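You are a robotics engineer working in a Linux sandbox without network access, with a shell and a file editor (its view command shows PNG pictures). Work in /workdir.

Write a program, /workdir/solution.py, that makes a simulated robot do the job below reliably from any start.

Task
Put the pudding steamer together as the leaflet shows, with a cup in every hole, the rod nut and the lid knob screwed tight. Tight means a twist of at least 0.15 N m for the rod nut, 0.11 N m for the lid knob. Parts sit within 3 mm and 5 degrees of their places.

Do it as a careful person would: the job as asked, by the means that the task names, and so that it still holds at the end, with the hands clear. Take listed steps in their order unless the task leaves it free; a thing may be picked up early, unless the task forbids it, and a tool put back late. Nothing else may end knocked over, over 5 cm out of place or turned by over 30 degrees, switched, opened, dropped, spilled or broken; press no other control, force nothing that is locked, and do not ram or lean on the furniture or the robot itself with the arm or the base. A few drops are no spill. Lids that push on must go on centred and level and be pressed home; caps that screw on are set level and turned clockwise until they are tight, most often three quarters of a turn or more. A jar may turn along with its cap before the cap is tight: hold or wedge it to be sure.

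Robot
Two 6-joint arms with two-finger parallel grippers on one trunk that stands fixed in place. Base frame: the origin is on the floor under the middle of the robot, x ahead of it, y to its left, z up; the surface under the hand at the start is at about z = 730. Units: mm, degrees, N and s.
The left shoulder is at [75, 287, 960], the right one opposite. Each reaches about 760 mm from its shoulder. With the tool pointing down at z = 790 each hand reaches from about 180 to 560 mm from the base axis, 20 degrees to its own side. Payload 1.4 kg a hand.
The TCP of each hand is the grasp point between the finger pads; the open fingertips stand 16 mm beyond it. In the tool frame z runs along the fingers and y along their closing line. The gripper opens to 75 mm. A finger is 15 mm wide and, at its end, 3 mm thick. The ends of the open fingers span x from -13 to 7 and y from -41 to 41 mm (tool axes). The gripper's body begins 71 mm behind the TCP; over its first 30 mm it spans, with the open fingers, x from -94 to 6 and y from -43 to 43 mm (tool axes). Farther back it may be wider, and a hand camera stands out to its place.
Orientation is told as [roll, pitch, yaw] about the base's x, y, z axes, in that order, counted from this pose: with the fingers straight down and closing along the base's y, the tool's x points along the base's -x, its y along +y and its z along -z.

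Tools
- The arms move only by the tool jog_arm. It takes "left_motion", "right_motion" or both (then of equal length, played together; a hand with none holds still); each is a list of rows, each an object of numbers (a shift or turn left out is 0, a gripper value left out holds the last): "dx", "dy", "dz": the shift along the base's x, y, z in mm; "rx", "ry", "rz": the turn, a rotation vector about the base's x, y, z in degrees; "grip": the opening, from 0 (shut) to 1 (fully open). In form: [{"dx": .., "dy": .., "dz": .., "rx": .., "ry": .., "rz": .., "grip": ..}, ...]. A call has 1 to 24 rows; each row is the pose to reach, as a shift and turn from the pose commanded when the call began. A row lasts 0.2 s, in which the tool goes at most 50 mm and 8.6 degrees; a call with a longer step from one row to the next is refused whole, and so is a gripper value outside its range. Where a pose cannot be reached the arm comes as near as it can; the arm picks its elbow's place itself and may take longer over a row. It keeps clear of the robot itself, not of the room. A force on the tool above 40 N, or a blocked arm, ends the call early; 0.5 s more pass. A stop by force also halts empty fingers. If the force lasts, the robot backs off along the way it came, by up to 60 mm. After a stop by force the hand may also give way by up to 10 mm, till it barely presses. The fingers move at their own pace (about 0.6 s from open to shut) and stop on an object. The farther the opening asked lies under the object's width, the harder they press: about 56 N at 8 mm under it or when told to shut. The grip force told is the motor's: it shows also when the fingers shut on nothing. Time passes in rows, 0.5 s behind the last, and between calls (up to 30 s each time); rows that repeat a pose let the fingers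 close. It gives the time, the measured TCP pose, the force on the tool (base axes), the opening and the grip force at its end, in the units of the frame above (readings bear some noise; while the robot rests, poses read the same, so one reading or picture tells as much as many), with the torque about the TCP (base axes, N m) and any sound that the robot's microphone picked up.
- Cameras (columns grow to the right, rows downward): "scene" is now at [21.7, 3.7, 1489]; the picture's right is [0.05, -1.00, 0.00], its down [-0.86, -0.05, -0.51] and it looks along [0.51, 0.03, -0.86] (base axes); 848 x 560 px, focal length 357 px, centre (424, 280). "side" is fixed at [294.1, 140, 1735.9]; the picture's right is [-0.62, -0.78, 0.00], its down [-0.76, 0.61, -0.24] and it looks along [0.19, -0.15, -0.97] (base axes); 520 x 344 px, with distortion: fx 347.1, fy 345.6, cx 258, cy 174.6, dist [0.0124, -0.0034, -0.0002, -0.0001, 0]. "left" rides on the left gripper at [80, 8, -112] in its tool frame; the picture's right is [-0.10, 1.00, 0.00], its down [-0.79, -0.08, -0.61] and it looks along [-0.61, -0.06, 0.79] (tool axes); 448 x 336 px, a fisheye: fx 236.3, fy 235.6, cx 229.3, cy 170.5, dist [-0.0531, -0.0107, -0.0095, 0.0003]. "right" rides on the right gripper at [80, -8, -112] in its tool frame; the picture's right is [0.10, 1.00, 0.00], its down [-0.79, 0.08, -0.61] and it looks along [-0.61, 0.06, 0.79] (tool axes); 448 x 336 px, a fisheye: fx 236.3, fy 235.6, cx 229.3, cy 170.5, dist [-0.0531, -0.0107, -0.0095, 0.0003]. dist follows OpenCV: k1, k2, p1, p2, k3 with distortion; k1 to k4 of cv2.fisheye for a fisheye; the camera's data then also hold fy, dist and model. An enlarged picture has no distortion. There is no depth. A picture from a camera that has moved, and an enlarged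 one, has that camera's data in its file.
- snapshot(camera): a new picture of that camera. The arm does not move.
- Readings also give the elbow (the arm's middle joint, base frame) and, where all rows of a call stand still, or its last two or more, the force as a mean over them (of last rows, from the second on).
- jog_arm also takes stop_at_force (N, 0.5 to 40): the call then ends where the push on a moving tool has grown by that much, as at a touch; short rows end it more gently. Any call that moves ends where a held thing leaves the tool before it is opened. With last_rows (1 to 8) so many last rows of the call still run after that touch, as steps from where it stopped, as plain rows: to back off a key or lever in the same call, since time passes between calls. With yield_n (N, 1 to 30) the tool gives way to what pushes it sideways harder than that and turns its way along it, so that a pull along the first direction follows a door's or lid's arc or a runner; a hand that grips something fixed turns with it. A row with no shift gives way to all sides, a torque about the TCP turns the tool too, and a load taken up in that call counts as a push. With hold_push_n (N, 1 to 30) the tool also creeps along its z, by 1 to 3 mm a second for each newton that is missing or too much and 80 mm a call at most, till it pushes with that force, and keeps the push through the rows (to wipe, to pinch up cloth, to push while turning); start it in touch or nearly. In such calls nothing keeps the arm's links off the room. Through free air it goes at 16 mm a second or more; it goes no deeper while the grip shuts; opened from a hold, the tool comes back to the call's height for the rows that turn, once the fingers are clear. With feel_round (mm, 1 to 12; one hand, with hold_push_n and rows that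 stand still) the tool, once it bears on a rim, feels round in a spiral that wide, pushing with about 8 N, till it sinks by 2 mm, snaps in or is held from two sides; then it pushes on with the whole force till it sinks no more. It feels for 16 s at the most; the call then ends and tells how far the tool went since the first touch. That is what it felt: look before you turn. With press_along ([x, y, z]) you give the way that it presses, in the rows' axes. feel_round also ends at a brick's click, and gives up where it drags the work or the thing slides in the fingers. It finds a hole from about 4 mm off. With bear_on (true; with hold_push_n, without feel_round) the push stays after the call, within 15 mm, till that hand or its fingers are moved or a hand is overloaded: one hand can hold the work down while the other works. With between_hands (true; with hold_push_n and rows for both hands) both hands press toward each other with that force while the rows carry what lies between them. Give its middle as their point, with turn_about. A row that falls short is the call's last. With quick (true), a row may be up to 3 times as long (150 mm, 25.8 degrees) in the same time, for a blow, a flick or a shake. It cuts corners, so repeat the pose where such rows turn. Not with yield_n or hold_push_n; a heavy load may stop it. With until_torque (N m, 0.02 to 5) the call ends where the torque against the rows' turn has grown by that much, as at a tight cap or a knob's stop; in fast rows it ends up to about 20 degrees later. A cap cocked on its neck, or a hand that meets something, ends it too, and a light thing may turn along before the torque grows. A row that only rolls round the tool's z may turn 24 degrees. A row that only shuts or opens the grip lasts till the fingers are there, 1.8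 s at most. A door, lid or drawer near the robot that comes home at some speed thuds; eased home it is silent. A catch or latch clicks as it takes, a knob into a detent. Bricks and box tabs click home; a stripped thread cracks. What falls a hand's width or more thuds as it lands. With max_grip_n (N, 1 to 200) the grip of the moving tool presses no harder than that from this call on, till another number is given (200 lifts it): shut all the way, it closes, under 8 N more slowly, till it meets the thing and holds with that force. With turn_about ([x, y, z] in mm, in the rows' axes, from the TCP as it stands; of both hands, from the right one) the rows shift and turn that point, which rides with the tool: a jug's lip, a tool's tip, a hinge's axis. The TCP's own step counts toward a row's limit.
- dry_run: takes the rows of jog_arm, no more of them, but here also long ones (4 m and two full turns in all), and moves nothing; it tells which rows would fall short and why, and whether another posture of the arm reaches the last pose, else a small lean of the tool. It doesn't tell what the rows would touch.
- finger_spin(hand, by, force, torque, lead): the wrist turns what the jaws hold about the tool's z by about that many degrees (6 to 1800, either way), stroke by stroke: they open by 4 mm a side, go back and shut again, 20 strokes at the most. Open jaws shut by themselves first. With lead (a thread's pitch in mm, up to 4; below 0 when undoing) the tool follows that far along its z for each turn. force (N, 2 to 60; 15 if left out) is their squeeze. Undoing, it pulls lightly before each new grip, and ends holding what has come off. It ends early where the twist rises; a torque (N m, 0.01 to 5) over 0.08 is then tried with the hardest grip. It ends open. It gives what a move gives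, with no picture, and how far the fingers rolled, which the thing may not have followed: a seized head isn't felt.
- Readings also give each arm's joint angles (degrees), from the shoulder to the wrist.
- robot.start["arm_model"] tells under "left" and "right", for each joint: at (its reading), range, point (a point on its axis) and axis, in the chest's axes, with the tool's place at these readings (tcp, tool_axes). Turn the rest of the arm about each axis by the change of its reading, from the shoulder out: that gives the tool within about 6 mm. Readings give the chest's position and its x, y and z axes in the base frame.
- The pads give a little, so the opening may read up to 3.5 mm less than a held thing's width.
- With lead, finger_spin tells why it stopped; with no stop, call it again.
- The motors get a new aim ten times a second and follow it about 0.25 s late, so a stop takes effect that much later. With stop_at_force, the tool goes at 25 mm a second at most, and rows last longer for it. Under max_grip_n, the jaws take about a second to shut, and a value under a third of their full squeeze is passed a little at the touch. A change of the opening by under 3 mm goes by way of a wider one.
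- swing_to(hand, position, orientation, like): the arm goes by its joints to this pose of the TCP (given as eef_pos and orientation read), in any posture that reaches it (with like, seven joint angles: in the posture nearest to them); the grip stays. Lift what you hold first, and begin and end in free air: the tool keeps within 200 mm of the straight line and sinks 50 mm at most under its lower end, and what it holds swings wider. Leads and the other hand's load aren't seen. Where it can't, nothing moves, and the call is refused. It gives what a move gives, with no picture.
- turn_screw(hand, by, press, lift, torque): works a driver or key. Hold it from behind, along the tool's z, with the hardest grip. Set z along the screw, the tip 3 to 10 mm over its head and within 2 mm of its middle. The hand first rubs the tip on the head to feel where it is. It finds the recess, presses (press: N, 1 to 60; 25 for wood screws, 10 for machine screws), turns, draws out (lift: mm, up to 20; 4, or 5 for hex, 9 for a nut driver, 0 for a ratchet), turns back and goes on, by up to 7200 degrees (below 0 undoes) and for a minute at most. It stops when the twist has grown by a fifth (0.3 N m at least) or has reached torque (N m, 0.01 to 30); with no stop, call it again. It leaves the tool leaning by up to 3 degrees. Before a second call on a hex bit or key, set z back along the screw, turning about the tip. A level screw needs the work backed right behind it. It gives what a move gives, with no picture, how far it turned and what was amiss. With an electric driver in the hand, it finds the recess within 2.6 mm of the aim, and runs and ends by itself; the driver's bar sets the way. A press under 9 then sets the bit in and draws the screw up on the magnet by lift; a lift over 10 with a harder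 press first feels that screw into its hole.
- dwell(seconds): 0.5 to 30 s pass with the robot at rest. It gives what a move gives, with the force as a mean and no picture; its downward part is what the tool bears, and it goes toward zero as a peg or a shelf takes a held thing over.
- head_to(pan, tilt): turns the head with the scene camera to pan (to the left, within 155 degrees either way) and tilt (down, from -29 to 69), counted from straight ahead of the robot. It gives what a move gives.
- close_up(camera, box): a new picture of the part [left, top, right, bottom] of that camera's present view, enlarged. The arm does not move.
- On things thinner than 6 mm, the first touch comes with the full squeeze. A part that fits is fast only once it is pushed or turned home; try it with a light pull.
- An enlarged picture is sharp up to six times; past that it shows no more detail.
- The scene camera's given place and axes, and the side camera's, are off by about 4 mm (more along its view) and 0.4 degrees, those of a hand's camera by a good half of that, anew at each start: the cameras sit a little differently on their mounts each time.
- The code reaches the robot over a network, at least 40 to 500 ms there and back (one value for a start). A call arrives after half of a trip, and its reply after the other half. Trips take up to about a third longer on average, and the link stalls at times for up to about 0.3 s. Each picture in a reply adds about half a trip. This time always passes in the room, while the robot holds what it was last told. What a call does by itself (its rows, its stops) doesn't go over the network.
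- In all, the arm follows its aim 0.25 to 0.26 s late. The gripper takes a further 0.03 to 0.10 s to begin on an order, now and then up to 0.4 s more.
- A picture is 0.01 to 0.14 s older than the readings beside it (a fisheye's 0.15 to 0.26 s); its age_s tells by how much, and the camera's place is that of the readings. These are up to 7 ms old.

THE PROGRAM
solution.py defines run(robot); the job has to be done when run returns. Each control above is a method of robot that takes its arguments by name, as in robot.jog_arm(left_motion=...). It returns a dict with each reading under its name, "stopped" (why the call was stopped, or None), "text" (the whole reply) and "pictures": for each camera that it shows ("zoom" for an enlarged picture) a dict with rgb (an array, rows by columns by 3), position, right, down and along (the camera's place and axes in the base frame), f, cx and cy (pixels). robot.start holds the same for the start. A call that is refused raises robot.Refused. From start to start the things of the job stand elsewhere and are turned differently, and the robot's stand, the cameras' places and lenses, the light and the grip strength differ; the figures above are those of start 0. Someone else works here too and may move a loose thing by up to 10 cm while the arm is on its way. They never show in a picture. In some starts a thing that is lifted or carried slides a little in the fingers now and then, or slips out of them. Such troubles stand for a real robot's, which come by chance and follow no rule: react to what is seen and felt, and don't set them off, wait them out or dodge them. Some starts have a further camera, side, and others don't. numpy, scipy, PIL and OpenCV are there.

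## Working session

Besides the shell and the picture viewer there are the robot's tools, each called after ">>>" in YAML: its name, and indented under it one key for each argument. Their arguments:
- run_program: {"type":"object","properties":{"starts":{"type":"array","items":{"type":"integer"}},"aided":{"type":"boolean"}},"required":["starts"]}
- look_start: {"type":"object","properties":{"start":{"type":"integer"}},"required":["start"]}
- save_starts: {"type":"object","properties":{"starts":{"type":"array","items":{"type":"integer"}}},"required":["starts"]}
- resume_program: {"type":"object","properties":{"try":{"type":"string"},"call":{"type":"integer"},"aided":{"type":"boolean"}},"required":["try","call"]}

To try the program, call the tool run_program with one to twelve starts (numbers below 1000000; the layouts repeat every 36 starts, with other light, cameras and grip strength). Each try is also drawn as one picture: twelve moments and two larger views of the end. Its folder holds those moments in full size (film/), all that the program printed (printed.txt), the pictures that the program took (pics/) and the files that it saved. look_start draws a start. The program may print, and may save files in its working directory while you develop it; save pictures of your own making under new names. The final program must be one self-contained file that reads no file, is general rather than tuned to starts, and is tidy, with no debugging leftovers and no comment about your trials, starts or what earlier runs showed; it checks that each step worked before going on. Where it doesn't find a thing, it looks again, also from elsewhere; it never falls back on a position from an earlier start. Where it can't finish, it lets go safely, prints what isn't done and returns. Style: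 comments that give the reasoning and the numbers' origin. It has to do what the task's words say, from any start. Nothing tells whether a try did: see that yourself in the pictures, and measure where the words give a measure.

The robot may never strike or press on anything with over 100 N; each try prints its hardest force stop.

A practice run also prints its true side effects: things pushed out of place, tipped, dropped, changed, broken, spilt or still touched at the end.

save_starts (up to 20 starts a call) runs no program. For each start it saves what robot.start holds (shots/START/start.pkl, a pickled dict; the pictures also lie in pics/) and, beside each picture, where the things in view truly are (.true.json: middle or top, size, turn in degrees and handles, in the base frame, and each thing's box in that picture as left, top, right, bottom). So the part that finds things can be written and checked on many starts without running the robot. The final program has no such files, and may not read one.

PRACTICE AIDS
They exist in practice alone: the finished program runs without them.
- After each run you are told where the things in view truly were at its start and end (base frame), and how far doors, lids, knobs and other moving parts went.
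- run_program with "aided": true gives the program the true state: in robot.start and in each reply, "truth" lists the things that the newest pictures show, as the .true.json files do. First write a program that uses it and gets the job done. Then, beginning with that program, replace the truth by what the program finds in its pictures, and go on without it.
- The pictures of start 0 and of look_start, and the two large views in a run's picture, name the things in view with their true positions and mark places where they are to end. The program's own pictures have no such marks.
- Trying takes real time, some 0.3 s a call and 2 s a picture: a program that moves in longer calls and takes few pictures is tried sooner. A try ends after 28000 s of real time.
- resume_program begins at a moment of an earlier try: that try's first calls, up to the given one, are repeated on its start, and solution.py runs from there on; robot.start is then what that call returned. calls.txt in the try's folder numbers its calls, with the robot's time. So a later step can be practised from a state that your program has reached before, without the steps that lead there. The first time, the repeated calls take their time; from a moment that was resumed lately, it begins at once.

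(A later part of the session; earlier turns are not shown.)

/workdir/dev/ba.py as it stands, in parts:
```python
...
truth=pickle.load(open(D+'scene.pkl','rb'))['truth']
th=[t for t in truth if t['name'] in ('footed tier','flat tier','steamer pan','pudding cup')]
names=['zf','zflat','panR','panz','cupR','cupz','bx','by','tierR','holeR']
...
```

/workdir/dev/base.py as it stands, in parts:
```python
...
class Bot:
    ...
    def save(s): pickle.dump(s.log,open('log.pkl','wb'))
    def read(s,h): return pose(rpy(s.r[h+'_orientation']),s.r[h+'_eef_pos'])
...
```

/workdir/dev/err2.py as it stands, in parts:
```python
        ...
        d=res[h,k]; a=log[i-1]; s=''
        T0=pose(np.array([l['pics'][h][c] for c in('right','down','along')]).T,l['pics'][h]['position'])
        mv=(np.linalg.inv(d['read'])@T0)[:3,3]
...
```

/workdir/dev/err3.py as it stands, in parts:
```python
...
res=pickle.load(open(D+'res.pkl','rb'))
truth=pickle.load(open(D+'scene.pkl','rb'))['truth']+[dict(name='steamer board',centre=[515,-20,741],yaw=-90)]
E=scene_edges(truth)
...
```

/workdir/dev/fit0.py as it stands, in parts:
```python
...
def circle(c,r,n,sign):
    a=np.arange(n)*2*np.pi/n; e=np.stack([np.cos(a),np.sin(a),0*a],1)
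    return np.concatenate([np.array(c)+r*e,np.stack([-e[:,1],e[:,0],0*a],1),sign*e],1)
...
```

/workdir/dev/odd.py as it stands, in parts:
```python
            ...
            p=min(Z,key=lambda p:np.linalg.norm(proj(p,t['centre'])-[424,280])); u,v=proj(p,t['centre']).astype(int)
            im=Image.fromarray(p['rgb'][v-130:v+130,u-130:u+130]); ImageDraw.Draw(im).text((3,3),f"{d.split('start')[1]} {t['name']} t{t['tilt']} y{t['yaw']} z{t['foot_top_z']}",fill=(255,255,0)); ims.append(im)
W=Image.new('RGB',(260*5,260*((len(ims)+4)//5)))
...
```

View /tmp/m.png

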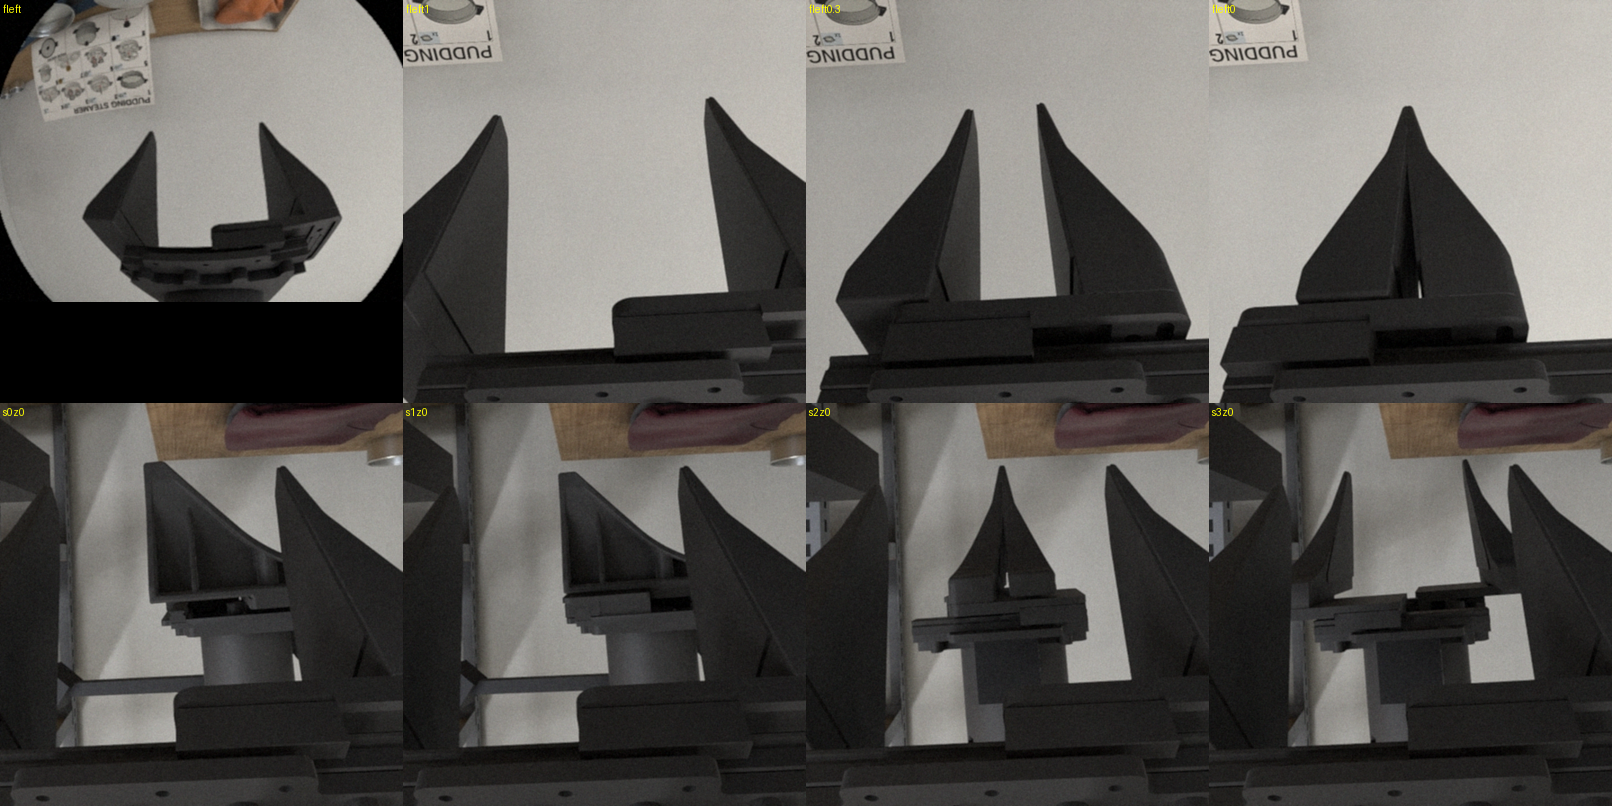

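```bash
mkdir -p /workdir/src; cd /workdir/src; cat > s1_geometry.py <<'EOF'
import itertools

import cv2
import numpy as np

# ======================================================================================
# Geometry. Poses are 4 x 4 matrices; lengths are in mm and angles in degrees.
# ======================================================================================

UP = np.array([0.0, 0.0, 1.0])
DOWN = np.diag([-1.0, 1.0, -1.0])  # the tool's axes at orientation [0, 0, 0]
RANDOM = np.random.default_rng(0)


class Trouble(Exception):
    """A step did not work; the message says what was seen or felt."""


def turn(vector):
    """Rotation matrix of a rotation vector."""
    return cv2.Rodrigues(np.radians(np.asarray(vector, float)))[0]


def turn_of(matrix):
    """Rotation vector of a rotation matrix."""
    return np.degrees(cv2.Rodrigues(np.ascontiguousarray(matrix))[0].ravel())


def rx(angle):
    return turn([angle, 0, 0])


def ry(angle):
    return turn([0, angle, 0])


def rz(angle):
    return turn([0, 0, angle])


def pose(rotation=np.eye(3), place=(0, 0, 0)):
    result = np.eye(4)
    result[:3, :3], result[:3, 3] = rotation, place
    return result


def inverse(frame):
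    return pose(frame[:3, :3].T, -frame[:3, :3].T @ frame[:3, 3])


def carry(frame, points):
    """Points given in a frame, told in that frame's parent."""
    return np.asarray(points, float) @ frame[:3, :3].T + frame[:3, 3]


def shifted(frame, shift):
    return pose(frame[:3, :3], frame[:3, 3] + shift)


def turned(frame, rotation, pivot):
    return pose(rotation @ frame[:3, :3], rotation @ (frame[:3, 3] - pivot) + pivot)


def nudged(frame, step, pivot=None):
    """A pose after a step of three shifts and three turns, the turns about the pivot."""
    return shifted(turned(frame, turn(step[3:]), frame[:3, 3] if pivot is None else pivot), step[:3])


def step_between(start, end):
    return np.r_[end[:3, 3] - start[:3, 3], turn_of(end[:3, :3] @ start[:3, :3].T)]


def length(vector):
    return float(np.linalg.norm(vector))


def unit(vectors):
    return vectors / (np.linalg.norm(vectors, axis=-1, keepdims=True) + 1e-12)


def heading(vector):
    return float(np.degrees(np.arctan2(vector[1], vector[0])))


def toward(angle):
    """The level unit vector with this heading."""
    return rz(angle)[:, 0]


def wrap(angle, period=360.0):
    return (angle + period / 2) % period - period / 2


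def lean_of(frame):
    """The angle between a pose's z axis and the vertical."""
    return float(np.degrees(np.arccos(np.clip(frame[2, 2], -1, 1))))


def swing(start, end):
    """The shortest rotation that takes one unit vector to another."""
    axis = np.cross(start, end)
    return turn(unit(axis) * np.degrees(np.arctan2(length(axis), start @ end)))


def tool_axes(yaw, pitch):
    """The tool's axes with the closing line level and the fingers pitched forward from straight down."""
    return rz(yaw) @ ry(-pitch) @ DOWN


EOF
cat > s3_vision.py <<'EOF'
# ======================================================================================
# Seeing. Everything is measured in one way: the edges of known shapes are drawn into a
# picture, and the poses that are free are changed till they lie on the picture's edges.
# ======================================================================================

class Picture:
    """One picture with its lens, and its edges at several scales."""

    def __init__(self, data):
        self.rgb = np.asarray(data["rgb"])
        self.height, self.width = self.rgb.shape[:2]
        self.focal = np.array([data["f"], data.get("fy", data["f"])], float)
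        self.centre = np.array([data["cx"], data["cy"]], float) - 0.5  # told from a pixel's corner
        self.fisheye = data["dist"] if data.get("model") == "fisheye" else None
        left, _, right = np.linalg.svd(np.array([data["right"], data["down"], data["along"]]).T)
        self.pose = pose(left @ right, data["position"])
        # Brightness, and blue against red: the hue tells steel from the board and from wood
        # even where they are equally bright. Red and green weigh most, as the board is blue.
        red, green, blue = np.moveaxis(self.rgb.astype(np.float32), 2, 0)
        self.tones = np.dstack([0.5 * red + 0.4 * green + 0.1 * blue, 0.9 * (blue - red)])
        self.slopes = self.slopes_of(self.tones, 0.8)
        self.fields = {}

    @staticmethod
    def slopes_of(tones, blur):
        smooth = cv2.GaussianBlur(tones, (0, 0), blur)
        return np.dstack([cv2.Scharr(smooth, cv2.CV_32F, 1, 0), cv2.Scharr(smooth, cv2.CV_32F, 0, 1)]) / 32

    def field(self, level):
        """Edge directions at 1 / 2^level of the size: two channels unsigned, two signed."""
        if level not in self.fields:
            tones = self.tones
            for _ in range(level):
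                tones = cv2.pyrDown(tones)
            slopes = self.slopes_of(tones, 0.7)
            across, along = slopes[..., :2], slopes[..., 2:]
            power = (slopes ** 2).sum(2) + 4.0 ** 2  # grain gives slopes of up to about 4 levels a pixel
            field = np.dstack([(across ** 2 - along ** 2).sum(2) / power, 2 * (across * along).sum(2) / power,
                               across[..., 0] / np.sqrt(power), along[..., 0] / np.sqrt(power)])
            self.fields[level] = cv2.GaussianBlur(field, (0, 0), 0.8)
        return self.fields[level]

    def project(self, points):
        """Pixels of points given in the camera's axes; those out of the lens's field land far outside."""
        flat, depth = points[..., :2], points[..., 2:]
        if self.fisheye is None:
            return np.where(depth > 5, self.centre + self.focal * flat / np.maximum(depth, 5), -1e4)
        radius = np.linalg.norm(flat, axis=-1, keepdims=True) + 1e-9
        angle = np.arctan2(radius, depth)
        bent = angle * (1 + sum(k * angle ** (2 * i + 2) for i, k in enumerate(self.fisheye)))
        return np.where(angle < 1.0, self.centre + self.focal * flat * bent / radius, -1e4)  # black from 1.03 rad on

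    def inside(self, pixels, margin=3):
        return ((pixels > margin) & (pixels < [self.width - 1 - margin, self.height - 1 - margin])).all(-1)


def sample(image, pixels):
    """Values of an image at a two-dimensional array of pixels."""
    return cv2.remap(image, pixels.astype(np.float32), None, cv2.INTER_LINEAR, borderMode=cv2.BORDER_CONSTANT)


class Freedom:
    """How some bodies may have moved together: each column of the basis is one standard deviation."""

    def __init__(self, bodies, basis, pivot=None):
        self.bodies = bodies
        self.pivot = bodies[0].pose[:3, 3].copy() if pivot is None else pivot
        basis = np.asarray(basis, float)
        self.basis = np.diag(basis)[:, basis > 0] if basis.ndim == 1 else basis


class Fit:
    """The poses that make the drawn edges of some parts meet the edges in pictures from one camera."""

    def __init__(self, pictures, camera, parts, freedoms, screens=()):
        self.pictures, self.camera, self.parts, self.freedoms = pictures, camera, list(parts), freedoms
        self.screens = list(screens)
        self.columns = np.cumsum([0] + [freedom.basis.shape[1] for freedom in freedoms])
        self.state = np.zeros(self.columns[-1])  # in standard deviations
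        self.spread = np.eye(len(self.state))
        self.views = []

    def pose_of(self, body):
        result = body.pose
        for freedom, first, last in zip(self.freedoms, self.columns, self.columns[1:]):
            if body in freedom.bodies:
                result = nudged(result, freedom.basis @ self.state[first:last], freedom.pivot)
        return result

    def draw(self):
        """Find the edge points in sight, their pixels, and how these move with the state."""
        camera = self.pose_of(self.camera)
        eye, to_camera = camera[:3, 3], inverse(camera)
        poses = {body: self.pose_of(body) for body in self.parts + self.screens}
        edges = [part.shape.edges_from(poses[part], eye) for part in self.parts]
        owner = np.repeat(np.arange(len(edges)), [len(rows) for rows in edges])
        edges = np.concatenate(edges)
        wanted = np.any([picture.inside(picture.project(carry(to_camera, edges[:, PLACE])))
                         for picture in self.pictures], axis=0)
        for body, frame in poses.items():
            back = inverse(frame)
            wanted[wanted] = ~body.shape.hides(carry(back, edges[wanted, PROBE]), carry(back, eye))
        edges, owner = edges[wanted], owner[wanted]
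        motion = np.zeros((len(edges), 3, len(self.state)))
        for freedom, first, last in zip(self.freedoms, self.columns, self.columns[1:]):
            share = np.array([float(part in freedom.bodies) - (self.camera in freedom.bodies) for part in self.parts])
            lever = (edges[:, PLACE] - freedom.pivot)[:, :, None]
            swept = np.cross(np.radians(freedom.basis[3:])[None], lever, axis=1)
            motion[:, :, first:last] = share[owner, None, None] * (freedom.basis[:3] + swept)
        self.views = []
        for picture in self.pictures:
            pixels = picture.project(carry(to_camera, edges[:, PLACE]))
            seen = picture.inside(pixels)
            rows, pixels = edges[seen], pixels[seen]
            lens = np.stack([picture.project(carry(to_camera, rows[:, PLACE] + 0.01 * axis)) - pixels
                             for axis in np.eye(3)], axis=2) / 0.01
            normal = unit(np.einsum("nij,nj->ni", lens, rows[:, TANGENT])) @ [[0, 1], [-1, 0]]
            normal *= np.where(np.einsum("ni,nij,nj->n", normal, lens, rows[:, INWARD]) < 0, -1, 1)[:, None]
            self.views.append(dict(picture=picture, pixels=pixels, normal=normal, owner=owner[seen],
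                                   motion=lens @ motion[seen], shade=rows[:, SHADE], slack=rows[:, SLACK],
                                   scale=np.linalg.norm(lens, axis=(1, 2)) / np.sqrt(2)))

    def score(self, steps, blur):
        """How well edges of the right direction lie under the drawn ones, for each trial step."""
        total, count = np.zeros(len(steps)), 0
        for view in self.views:
            if not len(view["pixels"]):
                continue
            every = slice(None, None, 1 + len(view["pixels"]) // 250)
            zoom = view["picture"].focal[0] / min(picture.focal[0] for picture in self.pictures)
            level = int(np.clip(np.round(np.log2(blur * zoom)), 0, 4))
            pixels = view["pixels"][every] + np.einsum("nij,kj->kni", view["motion"][every], steps, optimize=True)
            x, y = view["normal"][every].T
            shade = view["shade"][every]
            wanted = np.stack([x * x - y * y, 2 * x * y, shade * x, shade * y], 1).astype(np.float32)
            total += sample(view["picture"].field(level), pixels / 2 ** level).reshape(len(steps), -1) @ wanted.ravel()
            count += len(wanted)
        return total / max(count, 1)

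    def search(self):
        """Try random states from the whole doubt, then ever nearer round the best, on ever finer edges."""
        self.draw()
        widest = min(picture.focal[0] for picture in self.pictures)
        rows = np.concatenate([np.einsum("ni,nij->nj", view["normal"], view["motion"])
                               * widest / view["picture"].focal[0] for view in self.views])
        if len(rows) < 8:
            return self
        power, ways = np.linalg.eigh(rows.T @ rows / len(rows))
        effect = np.sqrt(np.maximum(power, 1e-9))  # pixels for one standard deviation along each way
        finest = widest / max(picture.focal[0] for picture in self.pictures)
        blur, seeds, width = max(effect.max() / 4, finest), np.zeros((1, len(effect))), 1.3 * np.ones(len(effect))
        tries = int(np.clip(150 * np.prod(np.maximum(effect / blur, 1)), 200, 5000))
        while True:
            steps = seeds[:, None] + RANDOM.normal(size=(len(seeds), tries, len(effect))) * width * (effect > blur / 3)
            steps[:, 0] = seeds
            steps = steps.reshape(-1, len(effect))
            merit = self.score(steps @ ways.T, blur) - 0.004 * ((self.state + steps @ ways.T) ** 2).sum(1)
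            order = np.argsort(-merit)
            kept = [order[0]]
            for index in order[1:300]:
                if len(kept) < 8 and np.linalg.norm((steps[kept] - steps[index]) * effect, axis=1).min() > 1.5 * blur:
                    kept.append(index)
            if blur < 0.75 * finest:
                break
            seeds, tries, width, blur = steps[kept], 120, np.minimum(0.7, 0.6 * blur / effect), blur * 0.6
        self.state = self.state + ways @ steps[order[0]]
        return self

    @staticmethod
    def match(view, reach):
        """Distance along each normal to the likeliest edge within reach, and that edge's strength."""
        offsets = np.linspace(-1, 1, 25) * reach[:, None]
        slopes = sample(view["picture"].slopes, view["pixels"][:, None] + offsets[..., None] * view["normal"][:, None])
        x, y = view["normal"].T[:, :, None, None]
        across, along = slopes[..., :2] * x + slopes[..., 2:] * y, slopes[..., 2:] * x - slopes[..., :2] * y
        strength = np.linalg.norm(across, axis=2)
        merit = np.sqrt(np.maximum(strength - np.linalg.norm(along, axis=2), 0))
        merit *= np.where(across[..., 0] * view["shade"][:, None] < 0, 0.4, 1.0)
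        merit *= np.exp(-(offsets / reach[:, None]) ** 2)
        peak = (strength[:, 1:-1] >= strength[:, :-2]) & (strength[:, 1:-1] > strength[:, 2:])
        best, each = (merit[:, 1:-1] * peak).argmax(1) + 1, np.arange(len(reach))
        before, at, after = (strength[each, best + k] for k in (-1, 0, 1))
        fine = np.clip(0.5 * (before - after) / (before - 2 * at + after - 1e-9), -1, 1) * reach / 12
        found = peak[each, best - 1] & (at > 1.5 * np.linalg.norm(along[each, best], axis=1))
        return offsets[each, best] + fine, at * found

    def refine(self, reaches=(5, 3.5, 2.5, 2, 2)):
        """Least squares on the distances to the nearest edges; those far off count for little."""
        for reach in reaches:
            self.draw()
            self.views = [view for view in self.views if len(view["pixels"])]
            if not self.views:
                break
            for view in self.views:
                view["noise"] = np.hypot(0.3, view["slack"] * view["scale"])
                view["gap"], view["strength"] = self.match(view, reach + 1.5 * view["noise"])
                view["rows"] = np.einsum("ni,nij->nj", view["normal"], view["motion"])
            rows, gap, noise, strength, owner = (np.concatenate([view[key] for view in self.views])
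                                                 for key in ("rows", "gap", "noise", "strength", "owner"))
            # A part's errors go together, so however many points it has, they count as 30 at most.
            trust = strength ** 2 / (strength ** 2 + 5.0 ** 2)
            trust *= np.minimum(1, 30 / (np.bincount(owner, trust) + 1e-9))[owner] / noise ** 2
            step = np.zeros(len(self.state))
            for tolerance in (0.6 * reach, 0.4 * reach, 0.25 * reach, 0.2 * reach):
                weight = trust / (1 + ((gap - rows @ step) / (tolerance + 1.5 * noise)) ** 2) ** 2
                self.spread = np.linalg.inv(rows.T @ (rows * weight[:, None]) + np.eye(len(step)))
                step = self.spread @ (rows.T @ (weight * gap) - self.state)
            self.state = self.state + step
            for view in self.views:
                view["met"] = (view["strength"] > 2.5) & (abs(view["gap"] - view["rows"] @ step) < 0.4 + 1.5 * view["noise"])
        return self

    def count(self, part):
        return sum(int((view["owner"] == self.parts.index(part)).sum()) for view in self.views)

    def support(self, part):
        """The share of a part's edge points in sight that lie on an edge of the picture."""
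        met = sum(int(view["met"][view["owner"] == self.parts.index(part)].sum()) for view in self.views)
        return met / max(self.count(part), 10)


EOF
```

```text
(no output)
```

```bash
cd /workdir/src; cat > s2_parts.py <<'EOF'
# ======================================================================================
# The steamer's parts. Each is a solid of revolution with its origin in the middle of its
# underside; the sizes were measured on the parts in enlarged pictures.
# ======================================================================================

TABLE = 730.0  # the height of the surface, as given
BOARD_THICKNESS = 12.0
BOARD_HALF = np.array([170.0, 320.0])

# Columns of an edge point: where it is, the way its edge runs, the way into the face it bounds,
# a point just off the surface for testing sight, whether that face is the brighter side (+1),
# the darker (-1) or either (0), and by how many mm the drawing may be off.
PLACE, TANGENT, INWARD, PROBE, SHADE, SLACK = slice(0, 3), slice(3, 6), slice(6, 9), slice(9, 12), 12, 13


def edge_rows(place, tangent, inward, probe, shade, slack):
    columns = np.broadcast_arrays(place, tangent, inward, place + probe)
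    return np.c_[np.hstack(columns), np.tile([shade, slack], (len(place), 1))]


def ring(radius, height, kind, shade=0, slack=0.1, centre=(0, 0)):
    """A circular edge: round a face that looks up ("top"), a hole in one ("hole"), or a wall's lower end ("foot")."""
    angles = np.linspace(0, 2 * np.pi, int(np.clip(10 * np.sqrt(radius) - 8, 6, 80)), endpoint=False)
    out = np.stack([np.cos(angles), np.sin(angles), 0 * angles], 1)
    inward, probe = {"top": (-out, 0.5 * UP), "hole": (out, 0.5 * UP), "foot": (UP, 0.5 * out)}[kind]
    return edge_rows([*centre, height] + radius * out, np.cross(UP, out), inward, probe, shade, slack)


def line(start, end, inward, shade=0, slack=0.1, spacing=3.0):
    start, end = np.array(start, float), np.array(end, float)
    count = max(2, int(length(end - start) / spacing))
    places = start + (np.arange(count)[:, None] + 0.5) / count * (end - start)
    return edge_rows(places, unit(end - start), inward, 0.5 * UP - 0.5 * np.array(inward), shade, slack)


def rectangle(near, far, half_width, height, **style):
    """The outline of a level face that runs along x."""
    corners = np.array([[near, -half_width, height], [far, -half_width, height],
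                        [far, half_width, height], [near, half_width, height]])
    return np.concatenate([line(a, b, np.cross(UP, unit(b - a)), **style)
                           for a, b in zip(corners, np.roll(corners, -1, 0))])


class Shape:
    """A turned shape: its outline as (radius, height), its edges, and walls whose contours show."""

    def __init__(self, outline, edges, walls=(), holes=()):
        self.outline, self.edges = np.array(outline, float), np.concatenate(edges)
        self.walls, self.holes = walls, holes
        self.radius, self.height = self.outline.max(0)

    def edges_from(self, frame, eye):
        """All edge points, with the contours as they run when seen from the eye."""
        rows = [self.edges]
        local = carry(inverse(frame), eye)
        for (r0, z0), (r1, z1), shade, slack in self.walls:
            taper = (r1 - r0) / (z1 - z0)
            cosine = (r0 + taper * (local[2] - z0)) / (length(local[:2]) + 1e-9)
            if abs(cosine) < 1:
                for side in (-1, 1):
                    out = toward(heading(local) + side * np.degrees(np.arccos(cosine)))
                    rows.append(line(r0 * out + z0 * UP, r1 * out + z1 * UP, -out, shade, slack, 2.5))
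        rows = np.concatenate(rows)
        axes = frame[:3, :3].T
        return np.c_[carry(frame, rows[:, PLACE]), rows[:, TANGENT] @ axes, rows[:, INWARD] @ axes,
                     carry(frame, rows[:, PROBE]), rows[:, SHADE:]]

    def hides(self, points, eye):
        """Whether the shape stands between each point and the eye (both in its own axes)."""
        rays, middle = eye - points, UP * self.height / 2 - points
        share = np.clip((rays * middle).sum(1) / (rays ** 2).sum(1), 0, 1)
        near = np.linalg.norm(middle - share[:, None] * rays, axis=1) < np.hypot(self.radius, self.height / 2)
        result = np.zeros(len(points), bool)
        if len(self.outline) < 2 or not near.any():
            return result
        (x, y, z), (dx, dy, dz) = points[near].T[:, :, None], rays[near].T[:, :, None]
        (r0, z0), (r1, z1) = self.outline[:-1].T, self.outline[1:].T
        level = z0 == z1
        taper = (r1 - r0) / np.where(level, 1, z1 - z0)
        radius, growth = r0 + taper * (z - z0), taper * dz
        a, b, c = dx * dx + dy * dy - growth ** 2, x * dx + y * dy - radius * growth, x * x + y * y - radius ** 2
        with np.errstate(invalid="ignore", divide="ignore"):
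            for sign in (-1, 1):
                t = np.where(level, (z0 - z) / dz, (-b + sign * np.sqrt(b * b - a * c)) / a)
                hit_x, hit_y, hit_z = x + t * dx, y + t * dy, z + t * dz
                reach = np.hypot(hit_x, hit_y)
                hit = (t > 0) & (t < 1) & np.where(level, (reach - r0) * (reach - r1) < 0, (hit_z - z0) * (hit_z - z1) < 0)
                for hole_x, hole_y in self.holes:
                    hit &= np.hypot(hit_x - hole_x, hit_y - hole_y) > HOLE_RADIUS
                result[near] |= hit.any(1)
        return result


HOLE_RADIUS = 22.0
HOLES = [41.0 * toward(angle)[:2] for angle in (0, 120, 240)]
STEAM_HOLES = [radius * toward(angle + side)[:2] for angle in (60, 180, 300)
               for radius, side in ((30, 0), (44, 0), (58, 0), (56, 14), (56, -14))]


def plate_edges(height):
    return ([ring(69, height, "top", 1)] + [ring(HOLE_RADIUS, height, "hole", 1, centre=hole) for hole in HOLES]
            + [ring(2, height, "hole", 1, centre=hole) for hole in STEAM_HOLES])


SHAPES = {
    "board": Shape([(0, 0)], [rectangle(-BOARD_HALF[0], BOARD_HALF[0], BOARD_HALF[1], 0, slack=1.0, spacing=15)]),
    "pan": Shape([(0, 0), (70, 0), (74, 38), (81, 38), (81, 46), (79, 46), (79, 39), (72, 39), (69, 2), (0, 2)],
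                 [ring(81, 46, "top", 1), ring(79, 46, "hole")]),
    "footed tier": Shape([(0, 24), (69, 24), (69, 26), (4, 26), (4, 92), (3, 93), (0, 93)],
                         plate_edges(26) + [ring(3, 93, "top")], [((4, 28), (4, 91), 0, 0.1)], HOLES),
    "flat tier": Shape([(4.5, 0), (69, 0), (69, 2), (8, 2), (8, 16), (4.5, 16), (4.5, 0)],
                       plate_edges(2) + [ring(8, 16, "top"), ring(4.5, 15, "hole", 1)], holes=HOLES),
    "cup": Shape([(0, 0), (17, 0), (18, 20), (24, 22), (24.5, 32), (23.3, 32), (23, 23), (17, 21), (16, 1), (0, 1)],
                 [ring(24.5, 32, "top", 1), ring(23.3, 32, "hole")]),
    "tube": Shape([(4.5, 0), (8, 0), (8, 40), (4.5, 40), (4.5, 0)],
                  [ring(8, 40, "top", 1), ring(4.5, 39, "hole", 1), ring(8, 0, "foot")], [((8, 1), (8, 39), 0, 0.1)]),
    "nut": Shape([(4, 0), (8, 0), (8, 6), (12, 6), (12, 18), (4, 18), (4, 0)],
                 [ring(12, 18, "top", 1, 0.3), ring(4, 18, "hole", 1), ring(12, 6, "foot", 0, 0.3), ring(8, 0, "foot")],
                 [((12, 6), (12, 18), 0, 0.3), ((8, 0), (8, 6), 0, 0.1)]),
    "lid": Shape([(76, 0), (76, 60), (60, 80), (3, 88), (3, 98), (0, 98)],
                 [ring(76, 0, "foot")], [((76, 0), (76, 60), 0, 0.3), ((3, 88), (3, 98), 0, 0.2)]),
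    "knob": Shape([(0, 0), (10, 0), (10, 12), (16, 14), (16, 25), (13, 28), (0, 28)],
                  [ring(13, 28, "top"), ring(16, 25, "top"), ring(16, 14, "foot", -1), ring(10, 0, "foot", -1)],
                  [((16, 14), (16, 25), -1, 0.1), ((10, 0), (10, 12), -1, 0.1)]),
}


class Body:
    """Anything with a pose; a part also has a name and a shape."""

    def __init__(self, frame, name=None, shape=None):
        self.pose, self.name, self.shape = frame, name, shape or SHAPES.get(name)


EOF
cd ../dev; cat > lib.py <<'EOF'
# loads the sections of the solution into this namespace
import glob as _g, pickle, time, sys, os
for _f in sorted(_g.glob('/workdir/src/s[0-9]*.py')):
    exec(compile(open(_f).read(),_f,'exec'))
np.set_printoptions(precision=2,suppress=True,linewidth=170)
from PIL import Image
NAMES={'steamer pan':'pan','footed tier':'footed tier','spacer tube':'tube','flat tier':'flat tier','pudding cup':'cup','domed lid':'lid','rod nut':'nut','lid knob':'knob','steamer board':'board'}
def load(f): return pickle.load(open(f,'rb'))
def truth_parts(truth):
    out=[]
    for t in truth:
        n=NAMES.get(t['name'])
        if not n: continue
        c=np.array(t['centre'],float); z=t['foot_top_z'][0]
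        if n=='board': b=Body(pose(rz(t['yaw']+90),[c[0],c[1],742]),n)
        else: b=Body(pose(rz(t['yaw']+(90 if 'tier' in n else 0)),[c[0],c[1],z]),n)
        b.tilt=t['tilt']; b.centre=c; out.append(b)
    return out
def overlay(fit,k=0,sc=1.0,crop=None,r=1.0):
    v=fit.views[k]; im=cv2.resize(v['picture'].rgb,None,fx=sc,fy=sc,interpolation=cv2.INTER_CUBIC)
    met=v.get('met',np.ones(len(v['pixels']),bool))
    for (u,w),m in zip(v['pixels'],met):
        cv2.circle(im,(int((u+.5)*sc*16-8),int((w+.5)*sc*16-8)),int(16*r),(0,255,0) if m else (255,0,0),-1,cv2.LINE_AA,4)
    if crop is not None:
        u,w=((v['pixels'].min(0)+v['pixels'].max(0))/2*sc).astype(int); im=np.array(Image.fromarray(im).crop((u-crop//2,w-crop//2,u+crop//2,w+crop//2)))
    return im
def sheet(ims,cols,out='/tmp/m.png',labels=None):
    w=max(i.shape[1] for i in ims);h=max(i.shape[0] for i in ims); W=np.zeros((h*(-(-len(ims)//cols)),w*cols,3),np.uint8)
    for k,i in enumerate(ims):
        W[k//cols*h:k//cols*h+i.shape[0],k%cols*w:k%cols*w+i.shape[1]]=i
        if labels: cv2.putText(W,str(labels[k]),(k%cols*w+3,k//cols*h+13),cv2.FONT_HERSHEY_SIMPLEX,.45,(255,255,0),1,cv2.LINE_AA)
    Image.fromarray(W).save(out)
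def section(pic,cam,frame,rmax,z0,z1,sc=10):
    """resample a picture on the axial plane of a part that faces the camera"""
    loc=carry(inverse(frame),cam[:3,3]); e=toward(heading(loc)+90)
    r,z=np.meshgrid(np.arange(-rmax,rmax,1/sc),np.arange(z1,z0,-1/sc))
    im=sample(pic.rgb,pic.project(carry(inverse(cam)@frame,r[...,None]*e+z[...,None]*UP)))
    return im
EOF
cat > t1.py <<'EOF'
from lib import *
D='../runs/007_start6/'; truth=load(D+'scene.pkl')['truth']; ims=[];lab=[]; res={}
for n,name,zs in (('tube','tube',['z']),('nut','nut',['z']),('flat','flat tier',['z0']),('pan','pan',['z']),('foot','footed tier',['z','z0']),('knob','knob',['z']),('cup','cup',['z']),('lid','lid',['z'])):
    parts=truth_parts(truth)
    if not any(p.name=='board' for p in parts): parts.append(Body(pose(place=[515,-20,742]),'board'))
    P=Picture(load(D+n+'.pkl')); cam=Body(P.pose); tcp=carry(P.pose,[0,0,100])
    t=time.time(); f=Fit([P],cam,parts,[Freedom([cam],[6,6,6,2.5,2.5,2.5],tcp)]).search(); t1=time.time(); f.refine(); t2=time.time()
    print(n,step_between(cam.pose,f.pose_of(cam)),'%.2f %.2f'%(t1-t,t2-t1),[(p.name[:4],f.count(p),round(f.support(p),2)) for p in parts if f.count(p)])
    ims.append(overlay(f,0,1.3,r=.8)); cam.pose=f.pose_of(cam); res[n]=cam.pose
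sheet(ims,3); pickle.dump(res,open('/tmp/cams.pkl','wb'))
EOF
rm -f /tmp/m.png; python3 t1.py
```

```text
tube [-0.99 -6.12  4.18 -1.49  2.48  3.46] 0.06 0.03 [('pan', 160, 0.34), ('foot', 76, 0.75), ('tube', 66, 0.67), ('flat', 289, 0.52), ('lid', 28, 0.64), ('nut', 73, 0.78), ('knob', 54, 0.74), ('boar', 40, 0.68)]
nut [  3.2  -11.7    4.36  -2.15   1.97   3.28] 0.07 0.05 [('pan', 160, 0.37), ('foot', 329, 0.43), ('tube', 65, 0.55), ('flat', 294, 0.56), ('cup', 54, 0.61), ('cup', 73, 0.63), ('cup', 81, 0.53), ('cup', 81, 0.54), ('cup', 66, 0.38), ('lid', 39, 0.28), ('nut', 71, 0.83), ('knob', 91, 0.64), ('boar', 51, 0.78)]
flat [ 0.62 -9.56  3.87 -1.23  2.46  3.45] 0.04 0.03 [('pan', 122, 0.5), ('tube', 21, 0.81), ('flat', 301, 0.84), ('lid', 18, 0.83), ('nut', 47, 0.81), ('boar', 33, 0.73)]
pan [  8.28 -12.81   4.67  -3.12   2.61   4.04] 0.04 0.03 [('pan', 160, 0.45), ('foot', 151, 0.5), ('flat', 88, 1.0), ('cup', 29, 0.79), ('cup', 19, 0.89), ('cup', 81, 0.57), ('cup', 81, 0.51), ('cup', 81, 0.51), ('lid', 93, 0.31), ('boar', 26, 0.35)]
foot [  8.57 -12.66   4.03  -3.21   1.27   3.71] 0.05 0.05 [('pan', 160, 0.31), ('foot', 330, 0.59), ('flat', 152, 0.7), ('cup', 81, 0.52), ('cup', 81, 0.51), ('cup', 81, 0.51), ('cup', 81, 0.0), ('cup', 81, 0.02), ('cup', 81, 0.47), ('lid', 94, 0.72), ('nut', 65, 0.74), ('boar', 45, 0.64)]
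knob [  3.75 -10.64   6.84  -1.7    2.12   3.73] 0.05 0.05 [('pan', 160, 0.29), ('foot', 326, 0.18), ('tube', 65, 0.6), ('flat', 278, 0.22), ('cup', 81, 0.37), ('cup', 81, 0.6), ('cup', 81, 0.7), ('cup', 81, 0.53), ('cup', 81, 0.35), ('cup', 81, 0.23), ('lid', 67, 0.0), ('nut', 72, 0.76), ('knob', 92, 0.63), ('boar', 78, 0.58)]
cup [ 3.19  1.84 -2.43  0.27  1.05  1.15] 0.04 0.05 [('pan', 160, 0.23), ('foot', 325, 0.22), ('tube', 64, 0.42), ('flat', 244, 0.14), ('cup', 81, 0.47), ('cup', 81, 0.57), ('cup', 81, 0.37), ('cup', 81, 0.46), ('cup', 81, 0.6), ('cup', 81, 0.44), ('lid', 71, 0.13), ('nut', 53, 0.36), ('knob', 93, 0.45), ('boar', 86, 0.43)]
lid [-7.74 -4.47  0.47  0.7   0.56  2.15] 0.03 0.02 [('pan', 160, 0.5), ('foot', 4, 0.4), ('flat', 167, 0.51), ('cup', 37, 0.73), ('lid', 77, 0.43), ('boar', 29, 0.9)]
```

```bash
cd /workdir/dev; python3 - <<'EOF'
import re
s=open('../src/s3_vision.py').read()
s=s.replace("""motion=lens @ motion[seen], shade=rows[:, SHADE], slack=rows[:, SLACK],
                                   scale=np.linalg.norm(lens, axis=(1, 2)) / np.sqrt(2)))""","""motion=lens @ motion[seen], edges=rows,
                                   noise=np.hypot(0.3, rows[:, SLACK] * np.linalg.norm(lens, axis=(1, 2)) / 1.4)))""")
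s=s.replace("""                view["noise"] = np.hypot(0.3, view["slack"] * view["scale"])\n""","")
s=s.replace('view["shade"][every]','view["edges"][every, SHADE]').replace('view["shade"][:, None]','view["edges"][:, SHADE, None]')
open('../src/s3_vision.py','w').write(s)
EOF
cat > t2.py <<'EOF'
from lib import *
# sections of parts from scene zooms and hand zooms
D='../runs/007_start6/'; truth=load(D+'scene.pkl')['truth']; cams=load('/tmp/cams.pkl'); ims=[]; lab=[]
def grid(im,rmax,z0,z1,sc):
    im=(255*(im/255.)**.7).astype(np.uint8); o=im.copy()
    for r in range(-int(rmax)//5*5,int(rmax)+1,5): cv2.line(o,(int((r+rmax)*sc),0),(int((r+rmax)*sc),o.shape[0]),(255,255,0) if r%10==0 else (0,255,255),1)
    for z in range(int(z0)//5*5,int(z1)+1,5):
        cv2.line(o,(0,int((z1-z)*sc)),(o.shape[1],int((z1-z)*sc)),(255,255,0) if z%10==0 else (0,255,255),1)
    o=cv2.addWeighted(im,.8,o,.2,0)
    for z in range(int(z0)//10*10,int(z1)+1,10): cv2.putText(o,str(z),(2,int((z1-z)*sc)),0,.4,(255,255,0))
    return o
for n,name,z,rm,z0,z1,sc in (('tube','tube','z',20,-8,48,9),('nut','nut','z',18,-8,28,13),('knob','knob','z',20,-10,42,10),('cup','cup','z',30,-12,48,8),('foot','footed tier','z0',12,70,100,16),('lid','lid','z0',12,80,104,18)):
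    P=Picture(load(D+n+z+'.pkl')); cam=Body(cams[n]); parts=[p for p in truth_parts(truth) if p.name==name]
    part=min(parts,key=lambda p:length(P.project(carry(inverse(cam.pose),p.centre))-224))
    f=Fit([P],cam,[part],[Freedom([part],[1.5,1.5,.01,0,0,0])]).search().refine(); print(n,step_between(part.pose,f.pose_of(part)),f.support(part))
    ims.append(overlay(f,0,1.1)); ims.append(grid(section(P,cam.pose,f.pose_of(part),rm,z0,z1,sc),rm,z0,z1,sc))
sheet(ims,4)
EOF
rm -f /tmp/m.png; python3 t2.py
```

```text
tube [ 0.5   0.32 -0.    0.    0.    0.  ] 0.8787878787878788
nut [1.4  0.45 0.   0.   0.   0.  ] 0.6197183098591549
knob [-0.01  0.6   0.    0.    0.    0.  ] 0.6413043478260869
cup [-1.38  1.67  0.    0.    0.    0.  ] 0.4691358024691358
foot [-1.37 -0.7  -0.    0.    0.    0.  ] 0.722972972972973
lid [0.53 2.4  0.   0.   0.   0.  ] 0.3
```

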